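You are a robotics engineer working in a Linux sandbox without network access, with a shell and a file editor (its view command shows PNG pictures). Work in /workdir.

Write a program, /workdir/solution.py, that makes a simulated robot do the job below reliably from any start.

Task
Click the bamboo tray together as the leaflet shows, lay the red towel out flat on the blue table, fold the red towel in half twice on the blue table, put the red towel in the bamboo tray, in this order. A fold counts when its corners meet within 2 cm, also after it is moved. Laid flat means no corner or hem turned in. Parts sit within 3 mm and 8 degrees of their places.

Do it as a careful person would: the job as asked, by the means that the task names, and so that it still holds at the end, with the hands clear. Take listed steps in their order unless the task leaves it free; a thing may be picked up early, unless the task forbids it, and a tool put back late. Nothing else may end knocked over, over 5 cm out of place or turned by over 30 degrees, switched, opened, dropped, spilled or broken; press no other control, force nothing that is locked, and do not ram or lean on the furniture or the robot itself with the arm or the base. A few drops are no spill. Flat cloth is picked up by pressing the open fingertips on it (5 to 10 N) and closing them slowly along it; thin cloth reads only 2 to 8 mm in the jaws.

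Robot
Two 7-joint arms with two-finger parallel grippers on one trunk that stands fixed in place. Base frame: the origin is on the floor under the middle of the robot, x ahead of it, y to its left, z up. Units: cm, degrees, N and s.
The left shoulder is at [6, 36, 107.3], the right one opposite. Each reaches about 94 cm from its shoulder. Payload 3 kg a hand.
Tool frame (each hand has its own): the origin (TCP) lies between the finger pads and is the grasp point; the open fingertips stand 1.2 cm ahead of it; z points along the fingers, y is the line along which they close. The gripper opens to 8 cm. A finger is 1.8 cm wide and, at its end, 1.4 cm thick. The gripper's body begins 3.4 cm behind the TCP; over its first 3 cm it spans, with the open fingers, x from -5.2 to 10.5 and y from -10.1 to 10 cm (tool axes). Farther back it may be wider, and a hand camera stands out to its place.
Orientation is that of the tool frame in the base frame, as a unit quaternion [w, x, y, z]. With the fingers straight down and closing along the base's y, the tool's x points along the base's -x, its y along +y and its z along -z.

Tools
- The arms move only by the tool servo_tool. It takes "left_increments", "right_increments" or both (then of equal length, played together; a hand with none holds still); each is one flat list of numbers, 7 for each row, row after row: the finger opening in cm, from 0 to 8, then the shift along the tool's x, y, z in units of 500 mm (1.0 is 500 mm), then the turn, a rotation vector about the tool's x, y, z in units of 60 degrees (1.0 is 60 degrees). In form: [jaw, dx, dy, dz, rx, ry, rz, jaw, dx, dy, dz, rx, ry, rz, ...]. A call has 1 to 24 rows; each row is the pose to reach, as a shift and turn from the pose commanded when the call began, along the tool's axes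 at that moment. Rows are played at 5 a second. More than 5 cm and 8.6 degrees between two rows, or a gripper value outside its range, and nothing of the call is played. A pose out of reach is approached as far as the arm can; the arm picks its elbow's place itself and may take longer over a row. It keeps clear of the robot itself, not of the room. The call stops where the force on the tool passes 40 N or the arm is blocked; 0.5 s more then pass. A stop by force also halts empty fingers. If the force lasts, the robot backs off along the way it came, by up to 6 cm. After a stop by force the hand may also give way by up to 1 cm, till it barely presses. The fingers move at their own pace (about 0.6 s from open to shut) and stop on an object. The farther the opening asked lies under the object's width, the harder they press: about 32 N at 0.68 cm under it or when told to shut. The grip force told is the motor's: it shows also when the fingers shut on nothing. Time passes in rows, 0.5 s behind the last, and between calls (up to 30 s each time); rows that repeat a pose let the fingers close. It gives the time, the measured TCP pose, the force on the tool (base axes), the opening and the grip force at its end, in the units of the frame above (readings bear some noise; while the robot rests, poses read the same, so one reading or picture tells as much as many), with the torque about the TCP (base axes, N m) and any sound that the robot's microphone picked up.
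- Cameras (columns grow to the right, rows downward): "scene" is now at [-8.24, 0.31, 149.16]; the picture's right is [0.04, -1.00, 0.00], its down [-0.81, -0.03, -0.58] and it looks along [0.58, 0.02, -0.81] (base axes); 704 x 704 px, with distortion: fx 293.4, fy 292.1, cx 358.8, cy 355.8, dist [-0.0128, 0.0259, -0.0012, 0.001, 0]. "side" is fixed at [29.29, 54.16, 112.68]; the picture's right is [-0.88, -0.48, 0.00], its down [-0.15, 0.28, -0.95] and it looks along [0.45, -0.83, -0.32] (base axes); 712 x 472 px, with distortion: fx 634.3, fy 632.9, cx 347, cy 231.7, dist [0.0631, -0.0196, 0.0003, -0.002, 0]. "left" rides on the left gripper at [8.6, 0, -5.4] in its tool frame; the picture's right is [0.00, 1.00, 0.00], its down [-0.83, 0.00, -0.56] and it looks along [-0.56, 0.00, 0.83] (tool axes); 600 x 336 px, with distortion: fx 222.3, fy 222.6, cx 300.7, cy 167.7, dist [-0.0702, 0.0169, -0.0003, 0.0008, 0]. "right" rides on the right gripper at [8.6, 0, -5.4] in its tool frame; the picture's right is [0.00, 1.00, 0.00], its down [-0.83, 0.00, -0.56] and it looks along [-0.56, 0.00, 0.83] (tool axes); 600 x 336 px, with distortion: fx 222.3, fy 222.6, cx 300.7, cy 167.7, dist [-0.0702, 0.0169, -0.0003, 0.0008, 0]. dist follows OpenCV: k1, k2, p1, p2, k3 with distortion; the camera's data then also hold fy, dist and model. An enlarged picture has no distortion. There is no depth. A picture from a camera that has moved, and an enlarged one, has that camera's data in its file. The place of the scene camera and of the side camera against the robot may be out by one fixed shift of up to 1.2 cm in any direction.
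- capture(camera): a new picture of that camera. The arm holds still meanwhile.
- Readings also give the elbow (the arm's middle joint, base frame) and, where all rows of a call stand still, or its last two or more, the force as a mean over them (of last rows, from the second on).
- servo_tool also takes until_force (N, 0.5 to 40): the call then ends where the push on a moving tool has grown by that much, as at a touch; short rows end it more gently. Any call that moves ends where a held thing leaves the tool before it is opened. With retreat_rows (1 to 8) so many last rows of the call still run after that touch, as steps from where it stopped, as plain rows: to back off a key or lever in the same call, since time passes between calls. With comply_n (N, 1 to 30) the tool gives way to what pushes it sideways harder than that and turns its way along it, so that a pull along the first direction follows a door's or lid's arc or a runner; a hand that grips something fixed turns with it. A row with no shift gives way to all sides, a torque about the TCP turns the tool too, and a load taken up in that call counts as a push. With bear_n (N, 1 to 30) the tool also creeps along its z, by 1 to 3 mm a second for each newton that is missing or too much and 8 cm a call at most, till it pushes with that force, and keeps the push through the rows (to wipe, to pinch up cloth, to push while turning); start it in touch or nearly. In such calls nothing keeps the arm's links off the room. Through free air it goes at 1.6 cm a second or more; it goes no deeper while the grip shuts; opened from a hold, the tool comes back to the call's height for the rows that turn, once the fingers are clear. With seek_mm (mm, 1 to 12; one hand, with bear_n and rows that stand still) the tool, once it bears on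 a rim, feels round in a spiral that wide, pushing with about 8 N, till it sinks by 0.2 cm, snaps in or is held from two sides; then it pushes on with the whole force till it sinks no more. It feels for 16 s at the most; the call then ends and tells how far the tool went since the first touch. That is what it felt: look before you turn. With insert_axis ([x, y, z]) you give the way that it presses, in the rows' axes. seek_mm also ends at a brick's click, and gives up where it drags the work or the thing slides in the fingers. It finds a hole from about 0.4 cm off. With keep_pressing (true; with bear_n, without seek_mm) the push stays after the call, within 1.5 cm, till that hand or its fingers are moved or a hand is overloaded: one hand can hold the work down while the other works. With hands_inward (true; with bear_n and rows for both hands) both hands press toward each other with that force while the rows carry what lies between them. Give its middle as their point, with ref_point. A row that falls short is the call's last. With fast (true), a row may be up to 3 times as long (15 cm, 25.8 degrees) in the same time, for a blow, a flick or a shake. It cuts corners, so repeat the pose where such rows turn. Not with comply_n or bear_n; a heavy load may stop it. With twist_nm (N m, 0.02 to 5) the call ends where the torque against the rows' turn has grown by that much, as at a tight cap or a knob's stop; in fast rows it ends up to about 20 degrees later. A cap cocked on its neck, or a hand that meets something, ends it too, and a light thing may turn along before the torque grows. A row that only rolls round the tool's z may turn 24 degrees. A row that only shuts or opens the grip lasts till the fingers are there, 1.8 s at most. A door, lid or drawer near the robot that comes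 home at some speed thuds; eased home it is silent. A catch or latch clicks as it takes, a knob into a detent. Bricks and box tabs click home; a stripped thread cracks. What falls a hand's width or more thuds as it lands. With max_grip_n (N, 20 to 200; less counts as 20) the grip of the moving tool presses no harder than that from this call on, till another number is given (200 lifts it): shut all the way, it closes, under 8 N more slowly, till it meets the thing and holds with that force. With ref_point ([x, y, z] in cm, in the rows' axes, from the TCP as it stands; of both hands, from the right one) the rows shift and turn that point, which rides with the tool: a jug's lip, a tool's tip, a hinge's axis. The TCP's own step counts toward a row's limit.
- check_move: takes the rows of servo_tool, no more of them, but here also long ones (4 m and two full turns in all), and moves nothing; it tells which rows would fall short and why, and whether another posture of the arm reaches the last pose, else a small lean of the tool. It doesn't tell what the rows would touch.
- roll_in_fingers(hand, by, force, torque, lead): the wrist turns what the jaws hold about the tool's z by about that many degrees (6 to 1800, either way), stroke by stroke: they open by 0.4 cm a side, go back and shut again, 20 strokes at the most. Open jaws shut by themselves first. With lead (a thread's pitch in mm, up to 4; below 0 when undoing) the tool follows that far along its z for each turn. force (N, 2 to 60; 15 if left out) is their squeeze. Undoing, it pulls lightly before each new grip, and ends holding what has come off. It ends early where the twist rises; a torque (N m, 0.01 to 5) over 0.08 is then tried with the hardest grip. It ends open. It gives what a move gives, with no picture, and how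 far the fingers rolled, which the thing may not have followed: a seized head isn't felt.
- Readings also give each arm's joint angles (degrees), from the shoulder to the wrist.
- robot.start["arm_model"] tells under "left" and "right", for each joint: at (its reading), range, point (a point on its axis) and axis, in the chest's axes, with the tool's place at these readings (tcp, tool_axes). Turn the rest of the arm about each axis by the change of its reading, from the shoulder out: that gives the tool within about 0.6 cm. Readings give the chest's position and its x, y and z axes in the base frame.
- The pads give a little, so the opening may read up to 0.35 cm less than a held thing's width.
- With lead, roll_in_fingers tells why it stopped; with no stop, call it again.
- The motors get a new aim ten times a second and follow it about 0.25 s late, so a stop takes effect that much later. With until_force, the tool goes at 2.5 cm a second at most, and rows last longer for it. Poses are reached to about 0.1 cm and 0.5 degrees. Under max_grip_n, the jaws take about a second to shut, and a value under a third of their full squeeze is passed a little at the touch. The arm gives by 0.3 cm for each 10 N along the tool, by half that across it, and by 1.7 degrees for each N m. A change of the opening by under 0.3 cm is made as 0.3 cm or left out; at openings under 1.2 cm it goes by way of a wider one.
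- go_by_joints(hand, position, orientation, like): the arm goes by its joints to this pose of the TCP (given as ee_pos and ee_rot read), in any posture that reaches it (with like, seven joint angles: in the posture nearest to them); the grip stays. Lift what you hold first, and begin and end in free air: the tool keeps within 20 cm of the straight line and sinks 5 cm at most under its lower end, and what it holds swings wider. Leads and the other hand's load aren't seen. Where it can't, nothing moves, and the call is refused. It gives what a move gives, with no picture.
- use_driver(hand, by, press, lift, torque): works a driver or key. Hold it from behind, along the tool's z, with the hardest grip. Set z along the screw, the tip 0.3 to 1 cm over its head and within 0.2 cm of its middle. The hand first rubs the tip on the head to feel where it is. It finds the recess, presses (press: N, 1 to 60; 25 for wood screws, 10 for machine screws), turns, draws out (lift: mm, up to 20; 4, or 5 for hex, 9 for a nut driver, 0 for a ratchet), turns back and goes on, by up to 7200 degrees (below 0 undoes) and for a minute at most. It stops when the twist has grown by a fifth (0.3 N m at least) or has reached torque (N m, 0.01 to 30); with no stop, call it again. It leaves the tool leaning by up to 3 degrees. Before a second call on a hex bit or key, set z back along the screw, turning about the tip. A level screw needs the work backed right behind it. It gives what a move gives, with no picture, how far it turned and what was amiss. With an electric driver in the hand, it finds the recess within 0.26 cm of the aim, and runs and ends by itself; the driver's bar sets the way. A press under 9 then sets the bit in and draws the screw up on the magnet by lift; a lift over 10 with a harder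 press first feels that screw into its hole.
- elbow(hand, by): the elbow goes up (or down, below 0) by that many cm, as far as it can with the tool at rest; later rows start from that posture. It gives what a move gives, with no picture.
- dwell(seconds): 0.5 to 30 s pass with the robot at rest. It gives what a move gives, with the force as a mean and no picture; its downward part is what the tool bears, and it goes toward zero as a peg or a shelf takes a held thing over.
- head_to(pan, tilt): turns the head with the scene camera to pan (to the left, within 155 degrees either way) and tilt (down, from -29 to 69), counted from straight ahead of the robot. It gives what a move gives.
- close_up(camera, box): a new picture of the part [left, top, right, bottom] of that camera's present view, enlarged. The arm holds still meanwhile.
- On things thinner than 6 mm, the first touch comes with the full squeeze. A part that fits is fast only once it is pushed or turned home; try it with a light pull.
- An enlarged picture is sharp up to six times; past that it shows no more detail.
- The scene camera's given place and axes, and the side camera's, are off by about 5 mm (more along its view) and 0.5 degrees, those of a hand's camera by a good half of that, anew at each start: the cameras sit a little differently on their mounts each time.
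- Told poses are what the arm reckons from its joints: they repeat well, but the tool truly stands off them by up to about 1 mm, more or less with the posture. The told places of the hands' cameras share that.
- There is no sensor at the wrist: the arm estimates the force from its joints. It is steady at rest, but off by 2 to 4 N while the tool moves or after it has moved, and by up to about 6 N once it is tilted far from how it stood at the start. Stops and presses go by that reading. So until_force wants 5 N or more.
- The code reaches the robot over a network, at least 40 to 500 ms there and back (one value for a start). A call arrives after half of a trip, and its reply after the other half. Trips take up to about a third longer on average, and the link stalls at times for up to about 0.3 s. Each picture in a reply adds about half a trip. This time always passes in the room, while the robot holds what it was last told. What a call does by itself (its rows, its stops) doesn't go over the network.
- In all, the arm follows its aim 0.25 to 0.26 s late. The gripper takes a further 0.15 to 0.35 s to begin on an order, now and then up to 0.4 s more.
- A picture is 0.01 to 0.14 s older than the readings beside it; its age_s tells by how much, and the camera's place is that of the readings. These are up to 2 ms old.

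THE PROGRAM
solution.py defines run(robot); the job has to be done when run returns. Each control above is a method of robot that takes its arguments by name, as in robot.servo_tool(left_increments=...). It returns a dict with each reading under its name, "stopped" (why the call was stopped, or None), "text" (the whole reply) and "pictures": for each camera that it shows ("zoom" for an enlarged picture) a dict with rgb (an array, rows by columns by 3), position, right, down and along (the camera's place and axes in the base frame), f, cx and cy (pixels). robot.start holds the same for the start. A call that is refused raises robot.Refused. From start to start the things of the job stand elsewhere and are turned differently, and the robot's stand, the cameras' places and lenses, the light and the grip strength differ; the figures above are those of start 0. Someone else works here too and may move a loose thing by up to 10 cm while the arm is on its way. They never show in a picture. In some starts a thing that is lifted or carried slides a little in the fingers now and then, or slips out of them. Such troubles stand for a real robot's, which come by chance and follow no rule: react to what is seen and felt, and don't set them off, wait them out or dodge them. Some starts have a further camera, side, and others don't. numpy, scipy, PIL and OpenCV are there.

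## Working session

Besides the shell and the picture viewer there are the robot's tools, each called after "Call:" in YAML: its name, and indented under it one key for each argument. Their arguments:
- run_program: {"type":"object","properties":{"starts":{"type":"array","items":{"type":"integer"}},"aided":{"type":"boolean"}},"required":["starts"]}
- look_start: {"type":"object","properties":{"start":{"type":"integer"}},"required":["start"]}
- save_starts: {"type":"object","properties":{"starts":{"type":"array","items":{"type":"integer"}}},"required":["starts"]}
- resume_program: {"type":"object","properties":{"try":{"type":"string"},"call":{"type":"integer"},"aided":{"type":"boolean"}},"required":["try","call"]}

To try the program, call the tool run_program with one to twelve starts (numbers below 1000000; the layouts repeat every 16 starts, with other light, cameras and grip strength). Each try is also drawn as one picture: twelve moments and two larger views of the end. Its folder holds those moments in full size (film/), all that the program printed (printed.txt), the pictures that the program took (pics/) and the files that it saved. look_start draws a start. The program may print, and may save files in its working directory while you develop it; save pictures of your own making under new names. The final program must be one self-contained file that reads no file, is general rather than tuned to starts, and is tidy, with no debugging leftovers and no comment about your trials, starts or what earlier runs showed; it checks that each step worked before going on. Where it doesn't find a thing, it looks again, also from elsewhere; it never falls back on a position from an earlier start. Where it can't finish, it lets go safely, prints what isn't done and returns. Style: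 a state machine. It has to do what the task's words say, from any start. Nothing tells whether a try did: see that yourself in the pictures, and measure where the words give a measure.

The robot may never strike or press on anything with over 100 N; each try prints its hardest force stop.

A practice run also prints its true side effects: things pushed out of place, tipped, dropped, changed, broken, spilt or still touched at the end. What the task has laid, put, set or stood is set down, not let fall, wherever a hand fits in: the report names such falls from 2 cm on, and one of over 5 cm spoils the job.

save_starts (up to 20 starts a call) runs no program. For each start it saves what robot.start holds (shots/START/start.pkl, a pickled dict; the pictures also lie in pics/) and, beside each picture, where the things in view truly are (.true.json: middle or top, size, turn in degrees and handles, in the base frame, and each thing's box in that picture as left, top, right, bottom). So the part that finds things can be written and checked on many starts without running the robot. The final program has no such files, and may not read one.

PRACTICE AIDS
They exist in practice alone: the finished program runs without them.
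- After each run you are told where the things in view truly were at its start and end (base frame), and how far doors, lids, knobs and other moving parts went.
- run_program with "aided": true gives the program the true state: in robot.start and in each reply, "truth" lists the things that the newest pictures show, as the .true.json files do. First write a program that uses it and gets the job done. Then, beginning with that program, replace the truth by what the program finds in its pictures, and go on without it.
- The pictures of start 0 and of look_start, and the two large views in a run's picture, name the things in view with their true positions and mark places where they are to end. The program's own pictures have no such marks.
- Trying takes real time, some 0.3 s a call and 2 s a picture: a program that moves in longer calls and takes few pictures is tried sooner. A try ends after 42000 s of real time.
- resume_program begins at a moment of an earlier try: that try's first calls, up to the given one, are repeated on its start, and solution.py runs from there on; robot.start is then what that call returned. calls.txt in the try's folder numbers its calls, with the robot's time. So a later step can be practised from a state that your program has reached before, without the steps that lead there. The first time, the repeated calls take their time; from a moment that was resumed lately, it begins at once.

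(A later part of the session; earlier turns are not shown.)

```bash
cd /workdir; wc -l src/*.py dev/*.py; cat src/i_towel.py
```

```text
    94 src/a_geo.py
   108 src/b_shapes.py
   214 src/c_view.py
   147 src/d_find.py
   187 src/e_arms.py
    39 src/f_eyes.py
   141 src/g_place.py
   377 src/h_assembly.py
   472 src/i_towel.py
    61 src/z_job.py
    63 dev/base0.py
     6 dev/build.py
     8 dev/data.py
    50 dev/devtools.py
    63 dev/dry.py
    65 dev/e1.py
    51 dev/e2.py
    23 dev/e3.py
    45 dev/e4.py
    29 dev/e5.py
    29 dev/e6.py
     4 dev/ed.py
    87 dev/ex.py
    49 dev/ex2.py
   334 dev/g_tray_old.py
     4 dev/ids.py
    31 dev/kin.py
    41 dev/lib.py
     7 dev/mkexp.py
    23 dev/mont.py
    63 dev/p1.py
    14 dev/p2.py
   126 dev/p3.py
    10 dev/p4.py
    12 dev/show.py
    27 dev/t1.py
    22 dev/t10.py
    19 dev/t11.py
    12 dev/t12.py
    14 dev/t13.py
    11 dev/t14.py
    42 dev/t15.py
    19 dev/t16.py
    17 dev/t16b.py
    14 dev/t17.py
     2 dev/t18.py
    10 dev/t19.py
    28 dev/t2.py
    11 dev/t20.py
    14 dev/t21.py
    22 dev/t22.py
    14 dev/t23.py
    19 dev/t24.py
    15 dev/t25.py
    27 dev/t26.py
    24 dev/t3.py
     8 dev/t4.py
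    16 dev/t5.py
    12 dev/t6.py
    24 dev/t7.py
    23 dev/t8.py
    24 dev/t9.py
    18 dev/truth.py
     6 dev/x1.py
     9 dev/x2.py
     6 dev/x3.py
  3606 total


# ---------------------------------------------------------------- the towel

LENGTH, WIDTH = 49.9, 35.4      # of the towel
LOW = TOP + 0.7                 # fingertips just above flat cloth
PINCH = 4.5                     # opening of the fingers for a pinch
MARGIN = 2.6                    # a fold leaves the towel about this far from the table's edge
OVERHANG = 1.9                  # so much cloth beyond the table's edge lets a finger get under it
SCOOP = 45                      # lean of the hands that take cloth at the table's edge
BESIDE = 2.3                    # how far from the ends of that edge they take it
OUTWARD, ALONG = (0, 180), (180, 180)
ACROSS = list(itertools.product((90, 270), repeat=2))
ANY_WAY = [ACROSS[0], ALONG, OUTWARD, (0, 0)]


class Hold(collections.namedtuple("Hold", "middle way span headings lean")):
    """Both hands on the towel: the middle between their fingertips, the bearing and the distance from the
    right hand to the left, their cameras' headings counted from that bearing, and how their wrists lean."""

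    def pose(self, hand):
        return tips_at(self.middle + SIDE[hand] * self.span / 2 * toward(self.way),
                       self.way + self.headings[HANDS.index(hand)], self.lean)

    def poses(self):
        return {hand: self.pose(hand) for hand in HANDS}

    def strain(self):
        return sum(strain(hand, self.pose(hand)) for hand in HANDS)

    def at(self, x=None, y=None, z=None, **changes):
        middle = [old if new is None else new for old, new in zip(self.middle, (x, y, z))]
        return self._replace(middle=np.array(middle), **changes)

    def __repr__(s): return "Hold(%s way %.0f span %.1f %s lean %s)" % (s.middle, s.way, s.span, s.headings, s.lean[:2])  #DEV
    def towards(self, other, count=4):
        """Holds that lead evenly to another one."""
        return [Hold(*(np.add(a, np.subtract(b, a) * k / count) for a, b in zip(self, other)))
                for k in range(1, count + 1)]


def easiest(hold):
    """A hold on the table that leans about the fingers' closing line, no more than the reach asks for."""
    side = toward(hold.way + hold.headings[0])
    return min((hold.at(z=LOW + abs(lean) / 65, lean=lean * side) for lean in (0, 8, -8, 15, -15, 21, -21)),
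               key=lambda option: option.strain() + np.linalg.norm(option.lean) / 100)


class Laundry(Workplace):
    """The states that lay the towel flat, fold it and put it in the tray."""

    towel = None                # its outline at the last look
    folds = 0
    depths = None               # of the folded towel's sides, measured while all of it lay on the table
    tugs = 0                    # how often it was smoothed since it was laid down
    rumpled = ()                # where the fingers last let go of it

    @property
    def middle(self):
        """Where, along the table, both hands reach the towel best."""
        return 0.73 * self.front - 21

    def see_towel(self, height=TOP):
        self.arms.park(jaw=PINCH)
        view = self.eyes.scene((self.front - 8, self.front + 58), (self.middle - 48, self.middle + 58))
        self.towel = Outline(view, self, height)
        log("  towel", view.n, self.towel.area / LENGTH / WIDTH, self.towel.sides, self.towel.flaws, self.towel.dent)  #DEV
        log("   seen", self.towel.corners[:, :2].ravel(), "true", *true_towel(view))  #DEV
        return self.towel

    def lead(self, *holds, step=3.0, **options):
        """Carry the towel through holds."""
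        arrived = self.arms.follow({hand: [hold.pose(hand) for hold in holds] for hand in HANDS}, step, **options)
        if any(self.arms.jaw[hand] == 0 and self.arms.width(hand) < 0.1 for hand in HANDS):
            raise Trouble("the towel has slipped out of the fingers")
        if not arrived and "until_force" not in options:
            raise Trouble("the hands do not get through with the towel")

    def come_down(self, goals):
        """Lower hands to the cloth, slowly enough to stop at anything in their way."""
        self.arms.follow({hand: [goal] for hand, goal in goals.items()}, step=1.5, until_force=18)
        if any(self.arms.pose(hand)[2, 3] > goal[2, 3] + 1 for hand, goal in goals.items()):
            raise Trouble("the fingers do not get down to the towel")

    def pinch(self, goals, slack=None):
        """Press open fingertips on the cloth, push it together by the slack, and shut them."""
        arms = self.arms
        arms.travel({hand: raised(goal, 7) for hand, goal in goals.items()}, jaw=PINCH)
        waiting = dict(goals)
        for _ in range(3):
            self.come_down(waiting)
            pushed = {hand: shift(*(slack[hand] if slack else ())) @ arms.pose(hand) for hand in waiting}
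            arms.play({hand: [(PINCH, arms.pose(hand))] * 3 + [(opening, pushed[hand]) for opening in (PINCH, 2.5, 0, 0)]
                       for hand in waiting}, bear_n=8)
            if max(map(arms.width, waiting)) > 0.7:
                log("  still open", [arms.width(h) for h in waiting])  #DEV
                arms.play({hand: [(0, arms.pose(hand))] * 4 for hand in waiting}, bear_n=8)
            log("  pinch", [(h, tips(arms.pose(h)), arms.width(h)) for h in waiting])  #DEV
            waiting = {hand: goal for hand, goal in waiting.items() if arms.width(hand) < 0.1}
            if not waiting:
                return
            arms.follow({hand: [raised(goal, 2)] * 5 for hand, goal in waiting.items()}, jaw=PINCH)
        raise Trouble("the towel does not come up in the fingers")

    def let_go(self, hands, way):
        """Open a little and stroke the pinched ridge out along the way the cloth was drawn."""
        self.arms.grip(hands, 1.6)
        self.arms.follow({hand: [shift(*(4 * way + 0.5 * Z)) @ self.arms.pose(hand)] for hand in hands}, step=1.5)
        self.arms.rise(hands, 12)

    def tug(self, hold, goal):
        """Press the fingertips on the cloth and slide it along with them."""
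        arms = self.arms
        arms.travel(hold.at(z=TOP + 6).poses(), jaw=1.3)
        self.come_down(hold.at(z=hold.middle[2] - 0.25).poses())
        steps = int(np.clip(max(apart(hold.pose(hand), goal.pose(hand)) @ [0.7, 0.15] for hand in HANDS) + 3, 4, 18))
        holds = [hold] * 5 + hold.towards(goal, steps) + [goal]
        arms.play({hand: [(1.3, raised(step.pose(hand), arms.pose(hand)[2, 3] - hold.pose(hand)[2, 3])) for step in holds]
                   for hand in HANDS}, bear_n=V.press)
        log("  tugged", [(tips(arms.pose(h)), arms.force(h)) for h in HANDS])  #DEV
        arms.rise(HANDS, 8)

    def draw_towel_aside(self):
        """Draw the towel to the left by its left edge, to bare what lies under it."""
        cloth = self.see_towel().cloth
        strip = cloth[(np.abs(cloth[:, 0] - np.median(cloth[:, 0])) < 3) & on_table(self.table, cloth, 1)]
        if strip[:, 1].min() > self.table[1, 3] + 20 or strip[:, 1].max() > self.table[1, 3] + 62:
            raise Trouble(f"the {self.kind} is not in sight")
        goal = tips_at((strip[:, 0].mean(), strip[:, 1].max() - 3.5, LOW), 180)
        self.pinch({"left": goal})
        self.arms.move("left", raised(goal, 0.6), shift(0, 11, 0.6) @ goal, shift(0, 12, 0) @ goal, step=2.5)
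        self.let_go(["left"], Y)
        return self.find_parts

    def bring_tray(self, y):
        """Slide the tray near the table's front, lengthwise, unless it stands there; tells whether it did."""
        self.arms.park()
        self.follow_tray()
        goal = shift(self.front + 14.5, y, TOP) @ turn(Z, wrap(90, bearing(self.tray[:3, 0]), 180))
        there = np.all(apart(self.tray, goal) < [2, 4])
        log("  tray", spot(self.tray), bearing(self.tray[:3, 0]), "goal", spot(goal), there)  #DEV
        if not there:
            self.slide_tray(goal)
        return there

    def clear_table(self):
        """Move the tray to the right, out of the towel's way."""
        self.bring_tray(max(self.table[1, 3] - TABLE_SIZE[1] / 2 + 18, self.middle - 56))
        V.begin(self)  #DEV
        return self.judge_towel

    def lies_open(self):
        """Whether all four corners show, with no more than wrinkles between them."""
        towel = self.towel
        sides = np.roll(towel.sides, towel.first) - [LENGTH, WIDTH] * 2
        seen = self.bare(towel.corners, 1.5)
        return (np.all((sides < 2.5) & (sides > -6)) and towel.flaws[seen].max(initial=0) < 6.5
                and towel.area > 0.87 * LENGTH * WIDTH)

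    def lies_folded(self):
        """Whether the outline is that of the folds made so far."""
        size = np.array([LENGTH / 2, WIDTH / self.folds])
        return np.all(np.abs(self.towel.sides - np.tile(size, 2)) < 3) and 0.85 < self.towel.area / size.prod() < 1.2

    def front_edge(self):
        """Both ends of the folded towel's front edge; once over the table's edge, they are reckoned from the back."""
        front, back = (np.array([self.towel.square_corner(k) for k in corners]) for corners in ((0, 1), (3, 2)))
        if self.depths is None:
            self.depths = back[:, 0] - front[:, 0]
        elif front[:, 0].min() < self.front + 0.5:
            front[:, 0] = back[:, 0] - self.depths
        return front

    def judge_towel(self):
        """Go on from how the towel lies."""
        self.see_towel()
        if self.folds and self.lies_folded():
            log("  front edge", *self.front_edge(), "depth", self.depths, "front", self.front)  #DEV
            if any(abs(self.front - OVERHANG - end[0]) > 0.7 for end in self.front_edge()):
                return self.draw_to_edge
            return self.fold_again if self.folds == 1 else self.stow
        self.folds = 0
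        if not self.lies_open():
            return self.spread
        if not self.bare(self.towel.rim, 0.6).all() or self.effort(self.crease_hold()) > 2.5:
            return self.drag
        slack = max(slack for slack, _ in self.lines())
        log("  slack", np.array([slack for slack, _ in self.lines()]), self.tugs)  #DEV
        if slack < 0.7 + 0.1 * self.tugs and self.towel.dent < 1.8:
            return self.fold
        return self.smooth if self.tugs < 5 else self.spread

    def effort(self, hold):
        """Zero for a hold that the arms reach with ease and with room round the hands."""
        room = min(gap(hand_shape(PINCH), pose, self.obstacles()) for pose in hold.poses().values())
        return 4 * hold.strain() + 4 * max(0, 1.5 - room) + (abs(hold.way - 90) / 105) ** 6

    def holds_at(self, points, choices):
        """The ways to share two points of the cloth between the hands, each with its cost."""
        usable = self.towel.cloth[self.bare(self.towel.cloth, 3)]
        if not len(usable):
            raise Trouble("the towel does not lie on the table")
        near = [point if self.bare(point, 1.5) else usable[np.linalg.norm(usable - point, axis=1).argmin()]
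                for point in points]
        for (left, right), headings in itertools.product((near, near[::-1]), choices):
            hold = easiest(Hold((left + right) / 2, wrap(bearing(left - right), 90), np.linalg.norm(left - right),
                                headings, 0 * X))
            turned = sum(abs(wrap(hold.way + heading - 180)) for heading in headings) / 360
            yield self.effort(hold) + turned + np.linalg.norm(np.subtract(near, points)) / 2, hold

    def cheapest(self, options):
        """Of options (cost, holds in turn, ...), the cheapest whose holds the arms can reach; None if none is."""
        for option in sorted(options, key=lambda item: item[0])[:8]:
            cost, holds = option[:2]
            paths = {hand: self.arms.route(hand, raised(holds[0].pose(hand), 7), TOP + 16) + [hold.pose(hand) for hold in holds]
                     for hand in HANDS}
            log("   option", cost, holds[0])  #DEV
            if self.arms.can_follow(paths):
                return option

    def corner_points(self, side, along, across):
        """Points just inside both corners of a side."""
        a, b = self.towel.corners[[side, (side + 1) % 4]]
        edge = unit(b - a)
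        return [a + along * edge + across * np.cross(Z, edge), b - along * edge + across * np.cross(Z, edge)]

    def lines(self):
        """Lines along and across the open towel: how much is lost in wrinkles, and two points near the ends."""
        towel = self.towel
        for k, size in enumerate((LENGTH, WIDTH)):
            a, b, c, d = np.roll(towel.corners, -towel.first - k, 0)
            for share in (2.5 / (LENGTH + WIDTH - size), 0.5, 1 - 2.5 / (LENGTH + WIDTH - size)):
                start, way = a + (d - a) * share, unit(b + (c - b) * share - a - (d - a) * share)
                along = (towel.cloth - start)[np.abs((towel.cloth - start) @ np.cross(Z, way)) < 0.6] @ way
                yield size - np.ptp(along), [start + (along.min() + 2.2) * way, start + (along.max() - 2.2) * way]

    def smooth(self):
        """Pull the wrinkles out of the line that has most of them."""
        option = self.cheapest([(cost - 2 * slack, [hold, hold.at(span=hold.span + slack + 0.8)])
                                for slack, points in self.lines() if slack > 0.4
                                for cost, hold in self.holds_at(points, ANY_WAY)])
        if option is None:
            return self.spread
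        self.tugs += 1
        self.tug(*option[1])
        return self.judge_towel

    def drag(self):
        """Draw the open towel, by a side that leads, toward where it is folded."""
        towel, options = self.towel, []
        middle, edges = towel.corners.mean(0), np.roll(towel.corners, -1, 0) - towel.corners
        wanted = [self.front + 20.5, np.clip(middle[1], self.middle - 1, self.middle + 9), TOP] - middle
        swing = wrap(90 - bearing(edges[towel.first] - edges[towel.first + 2]), 0, 180)
        for side, edge in enumerate(map(unit, edges)):
            ahead = max(0, wanted @ np.cross(edge, Z))
            way = ahead * np.cross(edge, Z) + np.clip(wanted @ edge, -ahead - 2, ahead + 2) * edge
            for cost, hold in self.holds_at(self.corner_points(side, 2.5, 2.2), ANY_WAY):
                goal = hold.at(*carry(shift(*(middle + way)) @ turn(Z, swing), hold.middle - middle), way=hold.way + swing)
                goal = easiest(goal.at(span=hold.span + 0.5))
                options.append((cost + self.effort(goal) + np.linalg.norm(wanted - way) - ahead / 5, [hold, goal]))
        option = self.cheapest(options)
        if option is None:
            return self.spread
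        self.tug(*option[1])
        return self.judge_towel

    def aloft(self, hold):
        return hold.at(self.front + 20, self.middle + 5, TOP + 37, way=90, lean=-15 * X)

    def corner_hold(self):
        """The best hold for lifting the towel: a long side, within reach, whose corners lie clean."""
        towel, options = self.towel, []
        flaws = np.minimum(towel.flaws, 15) / 10 + [
            2.5 * any(np.linalg.norm(corner - point) < 9 for point in self.rumpled) for corner in towel.corners]
        for side, length in enumerate(towel.sides):
            ends = [side, (side + 1) % 4]
            merit = (length + 8 * abs(unit(np.diff(towel.corners[ends], axis=0)[0])[0])) / 3 - flaws[ends].sum()
            for cost, hold in self.holds_at(self.corner_points(side, 3.2, 1.2), ACROSS):
                wide = hold.at(span=max(hold.span, 28))
                holds = [wide, *wide.at(z=TOP + 12).towards(self.aloft(wide))]
                options.append((cost - merit + sum(step.strain() for step in holds), holds, hold))
        return (self.cheapest(options) or min(options, key=lambda item: item[0]))[2]

    def take_corners(self, hold):
        """Pinch two corners; where they lie too close for both hands, one is drawn away first."""
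        if hold.span > 27:
            self.pinch(hold.poses(), {hand: -SIDE[hand] * PINCH / 2 * toward(hold.way) for hand in HANDS})
            return hold.at(span=hold.span - PINCH)
        first, second = sorted(HANDS, key=lambda hand: hold.pose(hand)[0, 3])
        wide = hold.at(*(hold.middle + SIDE[first] * (28 - hold.span) / 2 * toward(hold.way)), span=28)
        self.pinch({first: hold.pose(first)})
        self.arms.move(first, raised(hold.pose(first), 3), raised(wide.pose(first), 3), step=2.5)
        self.pinch({second: hold.pose(second)})
        return wide

    def spread(self):
        """Lift the towel by two corners, draw them apart, and lay it down with the held edge leading."""
        arms, x = self.arms, self.front
        if self.towel.area < 0.4 * LENGTH * WIDTH:
            arms.travel({"left": looking_at(self.towel.cloth.mean(0), 38, 180, 22)})
            self.towel = Outline(self.eyes.hand("left"), self, TOP + 0.8)
            log("  from above", self.towel.corners[:, :2].ravel(), self.towel.flaws)  #DEV
            arms.park()
        hold = self.corner_hold()
        facing_robot = (hold.middle - self.towel.cloth.mean(0)) @ toward(hold.way + 90) > 0
        log("  hold", hold, "AB"[int(not facing_robot)])  #DEV
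        hold = self.take_corners(hold)
        hold = hold.at(z=TOP + 12, span=hold.span - 1)
        high = self.aloft(hold)
        self.lead(hold, *hold.towards(high))
        self.lead(high.at(span=LENGTH - 3), step=0.3, until_force=5)
        high = high.at(span=np.linalg.norm(tips(arms.pose("left")) - tips(arms.pose("right"))) - V.ease)
        log("  stretched", high.span, arms.width("left"), arms.width("right"), arms.force("left"), arms.force("right"))  #DEV
        if facing_robot:
            far = high.at(x + 42, z=TOP + 35, lean=-42 * X)
            low = high.at(x + 5, z=LOW + 0.6, lean=0 * X)
            self.lead(high, far.at(z=TOP + 37), far, rest=4)
            self.lead(*far.towards(low), step=2.5)
        else:
            near = high.at(x - 5, lean=0 * X)
            low = high.at(x + 36.5, z=LOW + 0.9, lean=-18 * X)
            self.lead(high, near, rest=4)
            self.lead(near.at(z=TOP + 26), near.at(x + 8, z=TOP + 20), low.at(x + 30, z=TOP + 8), low, step=2.5)
        low = low.at(z=low.middle[2] - 0.6)
        self.lead(low)
        V.peek(self, "left")  #DEV
        self.rumpled, self.tugs = [tips(pose) for pose in low.poses().values()], 0
        arms.grip(HANDS, 3.0)
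        self.lead(low.at(span=low.span + 8), low.at(span=low.span + 8, z=TOP + 12), step=1.5)
        return self.judge_towel

    def crease_hold(self):
        """The hold at both ends of the flat towel's short middle line."""
        towel, first = self.towel, self.towel.first
        ends = [(towel.corners[k] + towel.corners[(k + 1) % 4]) / 2 for k in (first, first + 2)]
        right, left = sorted(ends, key=lambda end: end @ toward(20))
        middle, way = (left + right) / 2, unit(left - right)
        along = (towel.cloth - middle)[np.abs((towel.cloth - middle) @ np.cross(Z, way)) < 1] @ way
        middle += (along.min() + along.max()) / 2 * way + (LOW + 0.25 - TOP) * Z
        return Hold(middle, bearing(way), np.ptp(along) - 5, ALONG, -19 * way)

    def fold(self):
        """Lift the towel by its short middle line till both halves hang, and lay them down sideways."""
        hold = self.crease_hold()
        bow = (hold.middle - self.towel.corners.mean(0)) @ toward(hold.way)
        log("  crease", hold, "bow", bow)  #DEV
        self.pinch(hold.poses())
        hold = hold.at(z=TOP + 26.5)
        high = hold.at(self.front + MARGIN + WIDTH / 2 + max(bow, 0) / 2, self.middle + 19, way=0, lean=-16 * X - 14 * Y)
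        low = high.at(y=self.middle - 10.5, z=LOW + 0.25, lean=-21 * X + 7 * Y)
        self.lead(hold)
        self.lead(*hold.towards(high))
        self.lead(*high.towards(low), low.at(y=self.middle - 12.5))
        self.let_go(HANDS, -Y)
        self.folds, self.depths = 1, None
        return self.judge_towel

    def draw_to_edge(self):
        """Slide the folded towel till its front edge stands out over the table's."""
        left, right = self.front_edge()
        way, middle = bearing(left - right), (left + right) / 2
        inset = 4.6 if middle[0] > self.front - OVERHANG else self.depths.mean() - 4.6
        hold = easiest(Hold(middle + inset * toward(way - 90), way, np.linalg.norm(left - right) - 5, OUTWARD, 0 * X))
        self.tug(hold, hold.at(self.front - OVERHANG + inset, way=90))
        return self.judge_towel

    def scoop(self):
        """Get a finger of each hand under the cloth that overhangs the table, and shut the other down on it."""
        arms, (left, right), wide = self.arms, self.front_edge(), 6.5

        def under(x, z, opening=wide):
            lower = np.array([self.front + x, (left + right)[1] / 2, TOP + z])
            return Hold(lower + turn(Y, -SCOOP)[:3, 0] * opening / 2, 90, (left - right)[1] - 2 * BESIDE, OUTWARD, -SCOOP * X)

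        arms.travel(under(-4, 14).at(lean=0 * X).poses(), jaw=wide)
        arms.follow({hand: [pose] for hand, pose in under(-4, 10).poses().items()})
        for hand, like in zip(HANDS, ([25, 0, 12, 160, -120, 30, 63], [8, 20, 40, 140, -103, 45, 46])):
            log("  posture", hand, np.round(arms.reading[hand + "_joint angles"]), apart(arms.pose(hand), under(-4, 10).pose(hand)))  #DEV
            if V.like: arms.repose(hand, under(-4, 10).pose(hand), like)
        self.lead(under(-4, -3.5), under(-0.6, -3.5), under(-0.45, 0.1), under(0.1, 0.6), step=1.5)
        openings = [*np.arange(wide - 0.8, 1.25, -0.8), 0, 0, 0]
        arms.play({hand: [(now, under(0.1, 0.6, before).pose(hand)) for before, now in zip([wide] + openings, openings)]
                   for hand in HANDS})
        log("  clamped", [(arms.width(h), arms.force(h)) for h in HANDS], tips(arms.pose("left")))  #DEV
        V.peek(self, "left")  #DEV
        hold = under(0, 5, 0)
        self.lead(hold)
        return hold

    def withdraw(self, hold):
        """Raise the open hands from the table's edge and set them upright."""
        self.lead(hold.at(z=TOP + 10), hold.at(self.front + 10, z=TOP + 18, lean=0 * X), step=4)

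    def fold_again(self):
        """Lift the towel by its front edge, lay it down with the back edge in front, and fold the one onto the other."""
        x = self.front
        taken = x + 0.1 - self.front_edge()[0][0]
        free = WIDTH - taken
        hold = self.scoop()
        up = hold.at(x - 4.5, z=TOP + free + 2.5, lean=0 * X)
        self.lead(up.at(x + 3, lean=-10 * X))
        self.lead(up, step=1.5, rest=3)
        out = hold.at(x + MARGIN + free - V.loss, z=TOP + 14, lean=-10 * X)
        self.lead(up.at(z=TOP + free - 5), up.at(x + 6, z=TOP + free - 8), out, step=2.5)
        for _ in range(3):
            view = self.eyes.scene((x - 8, x + 30), (out.middle[1] - 22, out.middle[1] + 22))
            left, right = map(Outline(view, self).square_corner, (0, 1))
            log("  out", view.n, taken, tips(self.arms.pose("left")), "tail", left, right, *true_towel(view))  #DEV
            short = x + MARGIN - min(left[0], right[0])
            if short < 1.6:
                break
            out = out.at(out.middle[0] + short)
            self.lead(out, step=1.5)
        way = bearing(left - right)
        if abs(way - 90) > 12 or abs(short) > 4 or abs(np.linalg.norm(left - right) - LENGTH / 2) > 3:
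            raise Trouble("the towel does not trail straight from the hands")
        edge, back = left - (hold.span / 2 + BESIDE - 0.45) * toward(way), toward(way - 90)

        def over(along, z, lean):
            return hold.at(*(edge + along * back + z * Z), way=way, lean=-lean * back)

        end = taken + V.back
        self.lead(over(WIDTH / 2, 14.5, 18), over(end + 3, 4.8, 38), over(end, 1.9, 38), step=2.5)
        V.peek(self, "left")  #DEV
        self.arms.grip(HANDS, 1.3)
        self.lead(over(end - 4, 4.5, 38), step=1.5)
        self.withdraw(over(end - 4, 4.5, 38))
        self.folds, self.depths = 2, None
        return self.judge_towel

    def stow(self):
        """Bring the tray up, take the folded towel by its open edges and lay it in."""
        if not self.bring_tray(np.mean(self.front_edge(), 0)[1] - 32.5):
            return self.judge_towel
        hold, (x, y, _) = self.scoop(), spot(self.tray)
        high = hold.at(self.front + 4, z=TOP + 25, lean=-15 * X)
        way = wrap(bearing(self.tray[:3, 0]), 90, 180)

        def over(along, z):
            return high.at(*(np.array([x, y, TOP + z]) + along * toward(way - 90)), way=way)

        self.lead(high, over(8.5, 25), rest=4)
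        self.lead(over(8.5, 17.5), over(-5.2, 3.3), step=2)
        V.peek(self, "left")  #DEV
        self.arms.grip(HANDS, 1.6)
        self.lead(over(-7.6, 3.6), over(-8.2, 14), step=1.5)
        return self.check_stowed

    def check_stowed(self):
        """See that the towel lies folded within the tray's walls."""
        towel = self.see_towel(TOP + RIM)
        within = in_tray(self.tray, towel.cloth, -2).mean()
        log("  within", within)  #DEV
        V.finish(self)  #DEV
        if within > 0.95 and 0.75 < towel.area / (LENGTH * WIDTH / 4) < 1.45:
            return None
        return self.clear_table if within < 0.1 else self.give_up

    def put_towel_down(self):
        """Lower cloth that a hand still holds onto the table, and let go of it."""
        arms = self.arms
        holding = [hand for hand in HANDS if arms.jaw[hand] == 0 and arms.width(hand) >= 0.1]
        arms.follow({hand: [raised(arms.pose(hand), 6)] for hand in HANDS}, step=3)
        if holding:
            now = np.mean([tips(arms.pose(hand)) for hand in holding], 0)
            for goal in ([self.front + 24, self.middle + 8, max(now[2], TOP + 26)], [self.front + 12, self.middle + 8, TOP + 3]):
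                paths = {hand: [motion(np.r_[tips(pose) + goal - now, -slant(pose)]) @ shift(*-tips(pose)) @ pose]
                         for hand in holding for pose in [arms.pose(hand)]}
                arms.follow(paths, step=3)
                now = np.array(goal)
            arms.grip(holding, PINCH)
            arms.rise(holding, 12)
```

```bash
cd /workdir; cat src/a_geo.py src/b_shapes.py src/e_arms.py src/f_eyes.py
```

```text
"""Click the bamboo tray together, lay the towel flat, fold it twice and put it in the tray.

Lengths are in cm, angles in degrees; a pose is a 4 x 4 matrix in the base frame.
"""
import collections
import itertools
import re

import cv2
import numpy as np
from scipy.optimize import least_squares
from scipy.spatial.transform import Rotation

X, Y, Z = np.eye(3)
HANDS = ("left", "right")
SIDE = {"left": 1, "right": -1}
TOP = 74.0                      # height of the table top
TABLE_SIZE = (72.4, 130.4)       # its blue face
RIM = 2.5                       # height of the tray's rim
FLOOR = 0.6                     # height of its floor and of its slots' floors
TIP = 1.2                       # the fingertips stand this far ahead of the TCP


class Trouble(Exception):
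    """A step did not work out."""


# ---------------------------------------------------------------- geometry

def unit(v):
    return np.asarray(v, float) / np.linalg.norm(v)


def shift(x=0.0, y=0.0, z=0.0):
    pose = np.eye(4)
    pose[:3, 3] = x, y, z
    return pose


def turn(axis, degrees):
    pose = np.eye(4)
    pose[:3, :3] = Rotation.from_rotvec(unit(axis) * degrees, degrees=True).as_matrix()
    return pose


def motion(six):
    """The pose for a shift and a rotation vector."""
    pose = shift(*six[:3])
    pose[:3, :3] = Rotation.from_rotvec(np.radians(six[3:])).as_matrix()
    return pose


def difference(a, b):
    """Shift and rotation vector that lead from pose a to pose b, in the axes of a."""
    step = inverse(a) @ b
    return np.r_[step[:3, 3], Rotation.from_matrix(step[:3, :3]).as_rotvec(degrees=True)]


def apart(a, b):
    """Distance and angle between two poses."""
    return np.linalg.norm(difference(a, b).reshape(2, 3), axis=1)


def inverse(pose):
    return np.linalg.inv(pose)


def carry(pose, points):
    return np.asarray(points, float) @ pose[:3, :3].T + pose[:3, 3]


def spot(pose):
    return pose[:3, 3].copy()


def placed(pose, point):
    """The same orientation at another point."""
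    return shift(*(np.asarray(point) - spot(pose))) @ pose


def bearing(v):
    return np.degrees(np.arctan2(v[1], v[0]))


def toward(degrees):
    return turn(Z, degrees)[:3, 0]


def wrap(degrees, middle=0.0, period=360.0):
    return (degrees - middle + period / 2) % period + middle - period / 2


def grid(*axes):
    return np.stack(np.meshgrid(*axes, indexing="ij"), -1).reshape(-1, len(axes))


# ---------------------------------------------------------------- shapes

class Prism:
    """A convex ring of points, drawn out along a vector."""

    def __init__(self, ring, along):
        self.ring, self.along = np.array(ring, float), np.array(along, float)
        self.corners = np.r_[self.ring, self.ring + self.along]
        self.middle = self.corners.mean(0)
        sides = np.cross(np.roll(self.ring, -1, 0) - self.ring, self.along)
        sides *= np.sign(np.sum(sides * (self.ring - self.middle), 1))[:, None]
        self.normals = np.array([unit(n) for n in (*sides, -self.along, self.along)])
        self.offsets = np.sum(self.normals * [*self.ring, self.ring[0], self.ring[0] + self.along], 1)

    def edges(self):
        """Both ends of each edge and the normals of its two faces."""
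        for k, a in enumerate(self.ring):
            b = self.ring[(k + 1) % len(self.ring)]
            yield a, b, self.normals[k], self.normals[-2]
            yield a + self.along, b + self.along, self.normals[k], self.normals[-1]
            yield b, b + self.along, self.normals[k], self.normals[(k + 1) % len(self.ring)]

    def distance(self, points):
        return (points @ self.normals.T - self.offsets).max(-1)

    def hides(self, points, eye):
        depth = points @ self.normals.T - self.offsets + 0.01
        rate = (eye - points) @ self.normals.T
        with np.errstate(divide="ignore", invalid="ignore"):
            cross = -depth / rate
        enter = np.where(rate < 0, cross, 0).max(1)
        leave = np.where(rate >= 0, cross, 1).min(1)
        return enter < leave


def box(x, y, z):
    return Prism([(x[0], y[0], z[0]), (x[1], y[0], z[0]), (x[1], y[1], z[0]), (x[0], y[1], z[0])],
                 (0, 0, z[1] - z[0]))


def post(x, y, radius, z, sides=18):
    return Prism([(x, y, z[0]) + radius * toward(a) for a in range(0, 360, 360 // sides)], (0, 0, z[1] - z[0]))


class Shape:
    """A solid of prisms with points along its edges.

    marks are further outlines on its top; letters are points on its print and on the blank face below it.
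    """

    def __init__(self, prisms, marks=(), letters=None, pitch=0.35):
        self.prisms, self.letters = prisms, letters
        edges = [edge for prism in prisms for edge in prism.edges()]
        edges += [(a, b, Z, Z) for mark in marks for a, b in zip(mark.ring, np.roll(mark.ring, -1, 0))]
        samples = []
        for a, b, one, other in edges:
            count = max(1, round(np.linalg.norm(b - a) / pitch))
            samples += [(a + (b - a) * (k + 0.5) / count, unit(b - a), one, other) for k in range(count)]
        self.points, self.tangents, self.one, self.other = np.array(samples).transpose(1, 0, 2)
        bend = np.sum(self.one * self.other, 1)
        self.sharp = (bend < 0.5) | (bend > 0.9999)
        self.low, self.high = self.points.min(0), self.points.max(0)
        self.middle = (prisms[0].corners.min(0) + prisms[0].corners.max(0)) / 2
        self.core = np.concatenate([(self.points[mine][::3] + prism.middle) / 2 for prism in prisms
                                    for mine in [prism.distance(self.points) < 0.01]])

    def distance(self, points):
        return np.min([prism.distance(points) for prism in self.prisms], 0)

    def seen_from(self, eye):
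        """Indices of the edge points that show, and their weights: outline counts more than creases."""
        one = np.sum((eye - self.points) * self.one, 1) > 0
        other = np.sum((eye - self.points) * self.other, 1) > 0
        weight = (one != other) + 0.4 * (one & other & self.sharp)
        shown = np.flatnonzero(weight)
        for prism in self.prisms if len(self.prisms) > 1 else ():
            shown = shown[~prism.hides(self.points[shown], eye)]
        return shown, weight[shown]


def rounded_board(length, thickness, height, radius):
    arc = [(length / 2 - radius, height - radius) + radius * toward(a)[:2] for a in np.linspace(0, 90, 6)]
    half = [(length / 2, 0), *arc]
    ring = half + [(-x, z) for x, z in reversed(half)]
    return Prism([(x, -thickness / 2, z) for x, z in ring], (0, thickness, 0))


# Each thing has x along its length, z up as it is to stand, and its origin under its middle.
TABLE = Shape([box((0, TABLE_SIZE[0]), (-TABLE_SIZE[1] / 2, TABLE_SIZE[1] / 2), (-0.01, 0))], pitch=2)
TRAY_BODY = box((-16.4, 16.4), (-12.4, 12.4), (0, RIM))
TRAY_HOLLOWS = [box((-14.4, 14.4), (-11, 11), (RIM, 3)), box((14.75, 16.05), (-7.05, 7.05), (RIM, 3)),
                box((-16.05, -14.75), (-4.05, 4.05), (RIM, 3))]
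TRAY = Shape([TRAY_BODY], TRAY_HOLLOWS, pitch=0.6)
TRAY_WITH_PINS = Shape([TRAY_BODY] + [post(x, y, 0.3, (RIM, RIM + 1), 8) for x in (6, -6) for y in (11.7, -11.7)],
                       TRAY_HOLLOWS)
TRAY_WALLS = Shape([box((x - 1, x + 1), (-12.4, 12.4), (0, RIM)) for x in (15.4, -15.4)]
                   + [box((-16.4, 16.4), (y - 0.7, y + 0.7), (0, RIM)) for y in (11.7, -11.7)]
                   + TRAY_WITH_PINS.prisms[1:], pitch=0.6)
BEHIND_LEAFLET = Shape([Prism([(0, -21, 0), (15.1, -21, 26.4), (20, -21, 26.4), (20, -21, 0)], 42 * Y)], pitch=1.0)
LEAFLET = Shape([Prism([(0, -21, 0.2), (15.1, -21, 26.4), (15.4, -21, 26.2), (0.3, -21, 0)], 42 * Y)], pitch=1.5)
SHAPES = {
    "board": Shape([rounded_board(14, 1.2, 5.2, 1.5)]),
    "block": Shape([box((-4, 4), (-0.6, 0.6), (0, 4.2))],
                   letters=[grid(np.linspace(-3, 3, 13), [0.6], z) for z in ((2.75, 3.35), (0.8, 1.6))]),
    "rail": Shape([box((-7.35, 7.35), (-0.7, 0.7), (2.5, 3.5)), post(-6, 0, 0.8, (0, 2.55)), post(6, 0, 0.8, (0, 2.55))]),
}


# ---------------------------------------------------------------- arms

def hand_at(point, heading, lean=0.0):
    """Fingers down, the camera on the side of the heading; with lean the wrist moves to that side."""
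    return shift(*point) @ turn(Z, heading) @ turn(X, 180) @ turn(Y, -lean)


def tips_at(point, heading, lean=np.zeros(3)):
    """The fingertips at a point; lean is a level vector, in degrees, along which the wrist leans over."""
    return motion(np.r_[point, np.cross(Z, lean)]) @ hand_at(TIP * Z, heading)


def tips(pose):
    return carry(pose, TIP * Z)


def raised(pose, height):
    return shift(0, 0, height) @ pose


def shoulder(hand):
    return np.array([6.0, 36.0 * SIDE[hand], 107.3])


def slant(pose):
    """The rotation vector that tips a tool from straight down to its direction."""
    axis = np.cross(-Z, pose[:3, 2])
    return unit(axis + 1e-9 * X) * np.degrees(np.arccos(np.clip(-pose[2, 2], -1, 1)))


def winding(hand, pose):
    """How far the wrist is wound outward from the camera facing its shoulder; about -120 to 210 is in reach."""
    upright = motion(np.r_[0, 0, 0, -slant(pose)]) @ pose
    return wrap(-SIDE[hand] * (bearing(upright[:3, 0]) - bearing(shoulder(hand) - spot(pose))), 45)


def strain(hand, pose):
    """Zero for a pose that the arm reaches with ease, about 1 at its limits."""
    stretch = np.linalg.norm(carry(pose, -21 * Z) - shoulder(hand))
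    return (max(0, stretch - 72, 31 - stretch) / 5) ** 2 + max(0, (abs(winding(hand, pose) - 45) - 120) / 35) ** 2


def fingers(opening):
    inner = opening / 2
    return [Prism([(-1.05, side * y, z) for y, z in ((inner, TIP), (inner + 1.4, TIP), (inner + 2.6, -3.4), (inner, -3.4))],
                  2.1 * X) for side in (1, -1)]


def hand_shape(opening):
    return Shape([box((-5.2, 5.2), (-10.1, 10.1), (-10, -3.4)), box((5, 10.5), (-2.5, 2.5), (-10, -3.4)),
                  box((-5.5, 5.5), (-5.5, 5.5), (-28, -10)), *fingers(opening)], pitch=0.8)


def gap(shape, pose, others):
    """The least distance from a shape to other things (shape, pose); below zero where they overlap."""
    least = np.inf
    for other, other_pose in others:
        between = inverse(other_pose) @ pose
        least = min(least, other.distance(carry(between, shape.points)).min(),
                    shape.distance(carry(inverse(between), other.points)).min())
    return least


class Arms:
    """Moves the hands through poses of the base frame."""

    def __init__(self, robot):
        self.robot, self.reading = robot, robot.start
        self.jaw = dict.fromkeys(HANDS, 8.0)
        self.clicks = 0             # how often something was heard to click home

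    def pose(self, hand):
        pose = shift(*self.reading[hand + "_ee_pos"])
        pose[:3, :3] = Rotation.from_quat(np.roll(self.reading[hand + "_ee_rot"], -1)).as_matrix()
        return pose

    def width(self, hand):
        return self.reading[hand + "_gripper_width"]

    def force(self, hand):
        return np.array(self.reading[hand + "_wrist_force"])

    def increments(self, plan):
        return {hand + "_increments": [float(value) for jaw, pose in rows
                                       for value in (jaw, *difference(self.pose(hand), pose) / np.repeat([50, 60], 3))]
                for hand, rows in plan.items()}

    def play(self, plan, **options):
        """One call of rows (opening, pose) for each hand in the plan; tells whether it ran to its end."""
        self.reading = self.robot.servo_tool(**self.increments(plan), **options)
        self.jaw.update({hand: rows[-1][0] for hand, rows in plan.items()})
        self.clicks += bool(re.search("heard:.*(snap|click)", self.reading["text"]))
        note(self, plan, options)  #DEV
        if "left the tool" in (self.reading["stopped"] or ""):
            raise Trouble("what the hand held has slipped out of it")
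        return not self.reading["stopped"]

    def follow(self, paths, step=4.5, jaw=None, rest=0, **options):
        """Lead hands through their lists of poses, all together; tells whether they arrived."""
        self.jaw.update({hand: jaw for hand in paths if jaw is not None})
        limits = np.array([step, 20.0 if step > 5 else 8.0])
        if step > 5:
            options["fast"] = True
        waypoints = list(zip(*paths.values()))
        while waypoints:
            now, rows = [self.pose(hand) for hand in paths], []
            for goals in waypoints:
                count = max(1, *(int(np.ceil((apart(a, b) / limits).max() - 0.05)) for a, b in zip(now, goals)))
                rows += [[a @ motion(difference(a, b) * (k + 1) / count) for a, b in zip(now, goals)]
                         for k in range(count)]
                now = goals
            rows += rows[-1:] * rest if len(rows) + rest <= 24 else []
            rows, waypoints = rows[:24], rows[24:]
            plan = {hand: [(self.jaw[hand], row[k]) for row in rows] for k, hand in enumerate(paths)}
            if not self.play(plan, **options):
                return False
            slack = [6, 20] if waypoints else [0.8, 3]
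            if any(np.any(apart(self.pose(hand), plan[hand][-1][1]) > slack) for hand in paths):
                return False
        return True

    def can_follow(self, paths):
        """Whether the robot reckons that the hands get through their poses; nothing moves."""
        plan = {hand: [(self.jaw[hand], pose) for pose in poses] for hand, poses in paths.items()}
        try:
            text = self.robot.check_move(**self.increments(plan))["text"]
            if "fall short" in text: log("    check", text[:330])  #DEV
            return "fall short" not in text
        except self.robot.Refused as refusal:
            log("    check refused", refusal)  #DEV
            return False

    def move(self, hand, *poses, **options):
        return self.follow({hand: poses}, **options)

    def rise(self, hands, height, **options):
        return self.follow({hand: [raised(self.pose(hand), height)] for hand in hands}, **options)

    def grip(self, hands, opening, **options):
        self.play({hand: [(opening, self.pose(hand))] for hand in hands}, **options)

    def route(self, hand, goal, height):
        """Poses up to a height, across with the wrist unwinding the way it can, and down to the goal."""
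        start = self.pose(hand)
        a, b = (np.r_[spot(pose)[:2], max(height, pose[2, 3]), slant(pose), winding(hand, pose)] for pose in (start, goal))
        poses = []
        for share in np.linspace(0, 1, 4):
            state = a + (b - a) * share
            heading = bearing(shoulder(hand) - state[:3]) - SIDE[hand] * state[6]
            poses.append(motion(state[:6]) @ hand_at((0, 0, 0), heading))
        return poses + [goal]

    def travel(self, goals, height=TOP + 16, step=9.0, jaw=None):
        """Bring hands to poses in free air, changing an arm's posture if it falls short."""
        if not self.follow({hand: self.route(hand, goal, height) for hand, goal in goals.items()}, step, jaw, rest=1):
            if self.reading["stopped"]:
                raise Trouble("a hand was stopped on its way: " + self.reading["stopped"])
        for hand, goal in goals.items():
            if np.any(apart(self.pose(hand), goal) > [0.8, 3]) and not self.move(hand, goal):
                self.rise([hand], max(0, height + 6 - self.pose(hand)[2, 3]))
                self.repose(hand, raised(goal, max(0, height + 6 - goal[2, 3])))
                if not self.move(hand, goal):
                    raise Trouble(f"the {hand} hand does not reach its goal")

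    def repose(self, hand, goal, like=None):
        """Go to a pose by the joints, which frees an arm from an awkward posture."""
        w_last = Rotation.from_matrix(goal[:3, :3]).as_quat()
        try:
            self.reading = self.robot.go_by_joints(hand=hand, position=spot(goal).tolist(),
                                                   orientation=np.roll(w_last, 1).tolist(), **({"like": like} if like else {}))
            note(self, {}, "joints")  #DEV
        except self.robot.Refused as refusal:
            raise Trouble(f"the {hand} arm finds no posture: {refusal}")

    def park(self, hands=HANDS, jaw=None):
        """Take hands out to the sides, clear of the table and of the scene camera's view."""
        goals = {hand: hand_at((35, 50 * SIDE[hand], 108), 180) for hand in hands}
        away = {hand: goal for hand, goal in goals.items() if np.any(apart(self.pose(hand), goal) > [1, 3])}
        if away:
            self.travel(away, TOP + 22, jaw=jaw)
        for hand, goal in goals.items():
            easy = np.array([27, -42, 0, 155, 0, 67, 26]) * [SIDE[hand], 1, 1, 1, 1, 1, SIDE[hand]]
            if SIDE[hand] * self.reading[hand + "_elbow"][1] < 27 or np.abs(self.reading[hand + "_joint angles"] - easy).max() > 60:
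                log("  elbow", hand, self.reading[hand + "_elbow"], self.reading[hand + "_joint angles"])  #DEV
                self.repose(hand, goal, easy.tolist())


# ---------------------------------------------------------------- cameras

class Eyes:
    """Takes pictures and keeps what is learnt about each camera: its mounting error and the table's tint."""

    def __init__(self, robot, arms):
        self.robot, self.arms = robot, arms
        self.error = {camera: np.zeros(6) for camera in ("scene", *HANDS)}
        self.tint, self.full = {}, dict(robot.start["pictures"])

    def aim_head(self, pan, tilt):
        self.robot.head_to(pan=pan, tilt=tilt)
        self.full["scene"] = self.robot.capture(camera="scene")["pictures"]["scene"]

    def take(self, camera, corners=None):
        height, width = self.full[camera]["rgb"].shape[:2]
        corners = np.clip([0, 0, width, height] if corners is None else corners, 0, [width, height] * 2)
        reply = self.robot.close_up(camera=camera, box=[int(value) for value in corners])
        view = View(reply["pictures"]["zoom"], self.error[camera], self.tint.get(camera))
        self.tint[camera] = view.tint
        keep(self, camera, view, reply)  #DEV
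        return view

    def scene(self, x, y):
        """The scene camera's view of a stretch of the table."""
        uv = View(self.full["scene"], self.error["scene"], np.zeros(2)).project(grid(x, y, (TOP, TOP + 6)))
        return self.take("scene", np.r_[uv.min(0), uv.max(0)])

    def hand(self, hand):
        self.arms.reading = self.robot.dwell(seconds=0.5)
        return self.take(hand, (70, 0, 530, 258))


def looking_at(point, distance, heading, lean):
    """The pose of a hand whose camera has a point in the middle of its picture."""
    pose = hand_at((0, 0, 0), heading, lean)
    return placed(pose, np.asarray(point) - carry(pose, np.array([8.6, 0, -5.4]) + distance * np.array([-0.37, 0, 0.93])))
```

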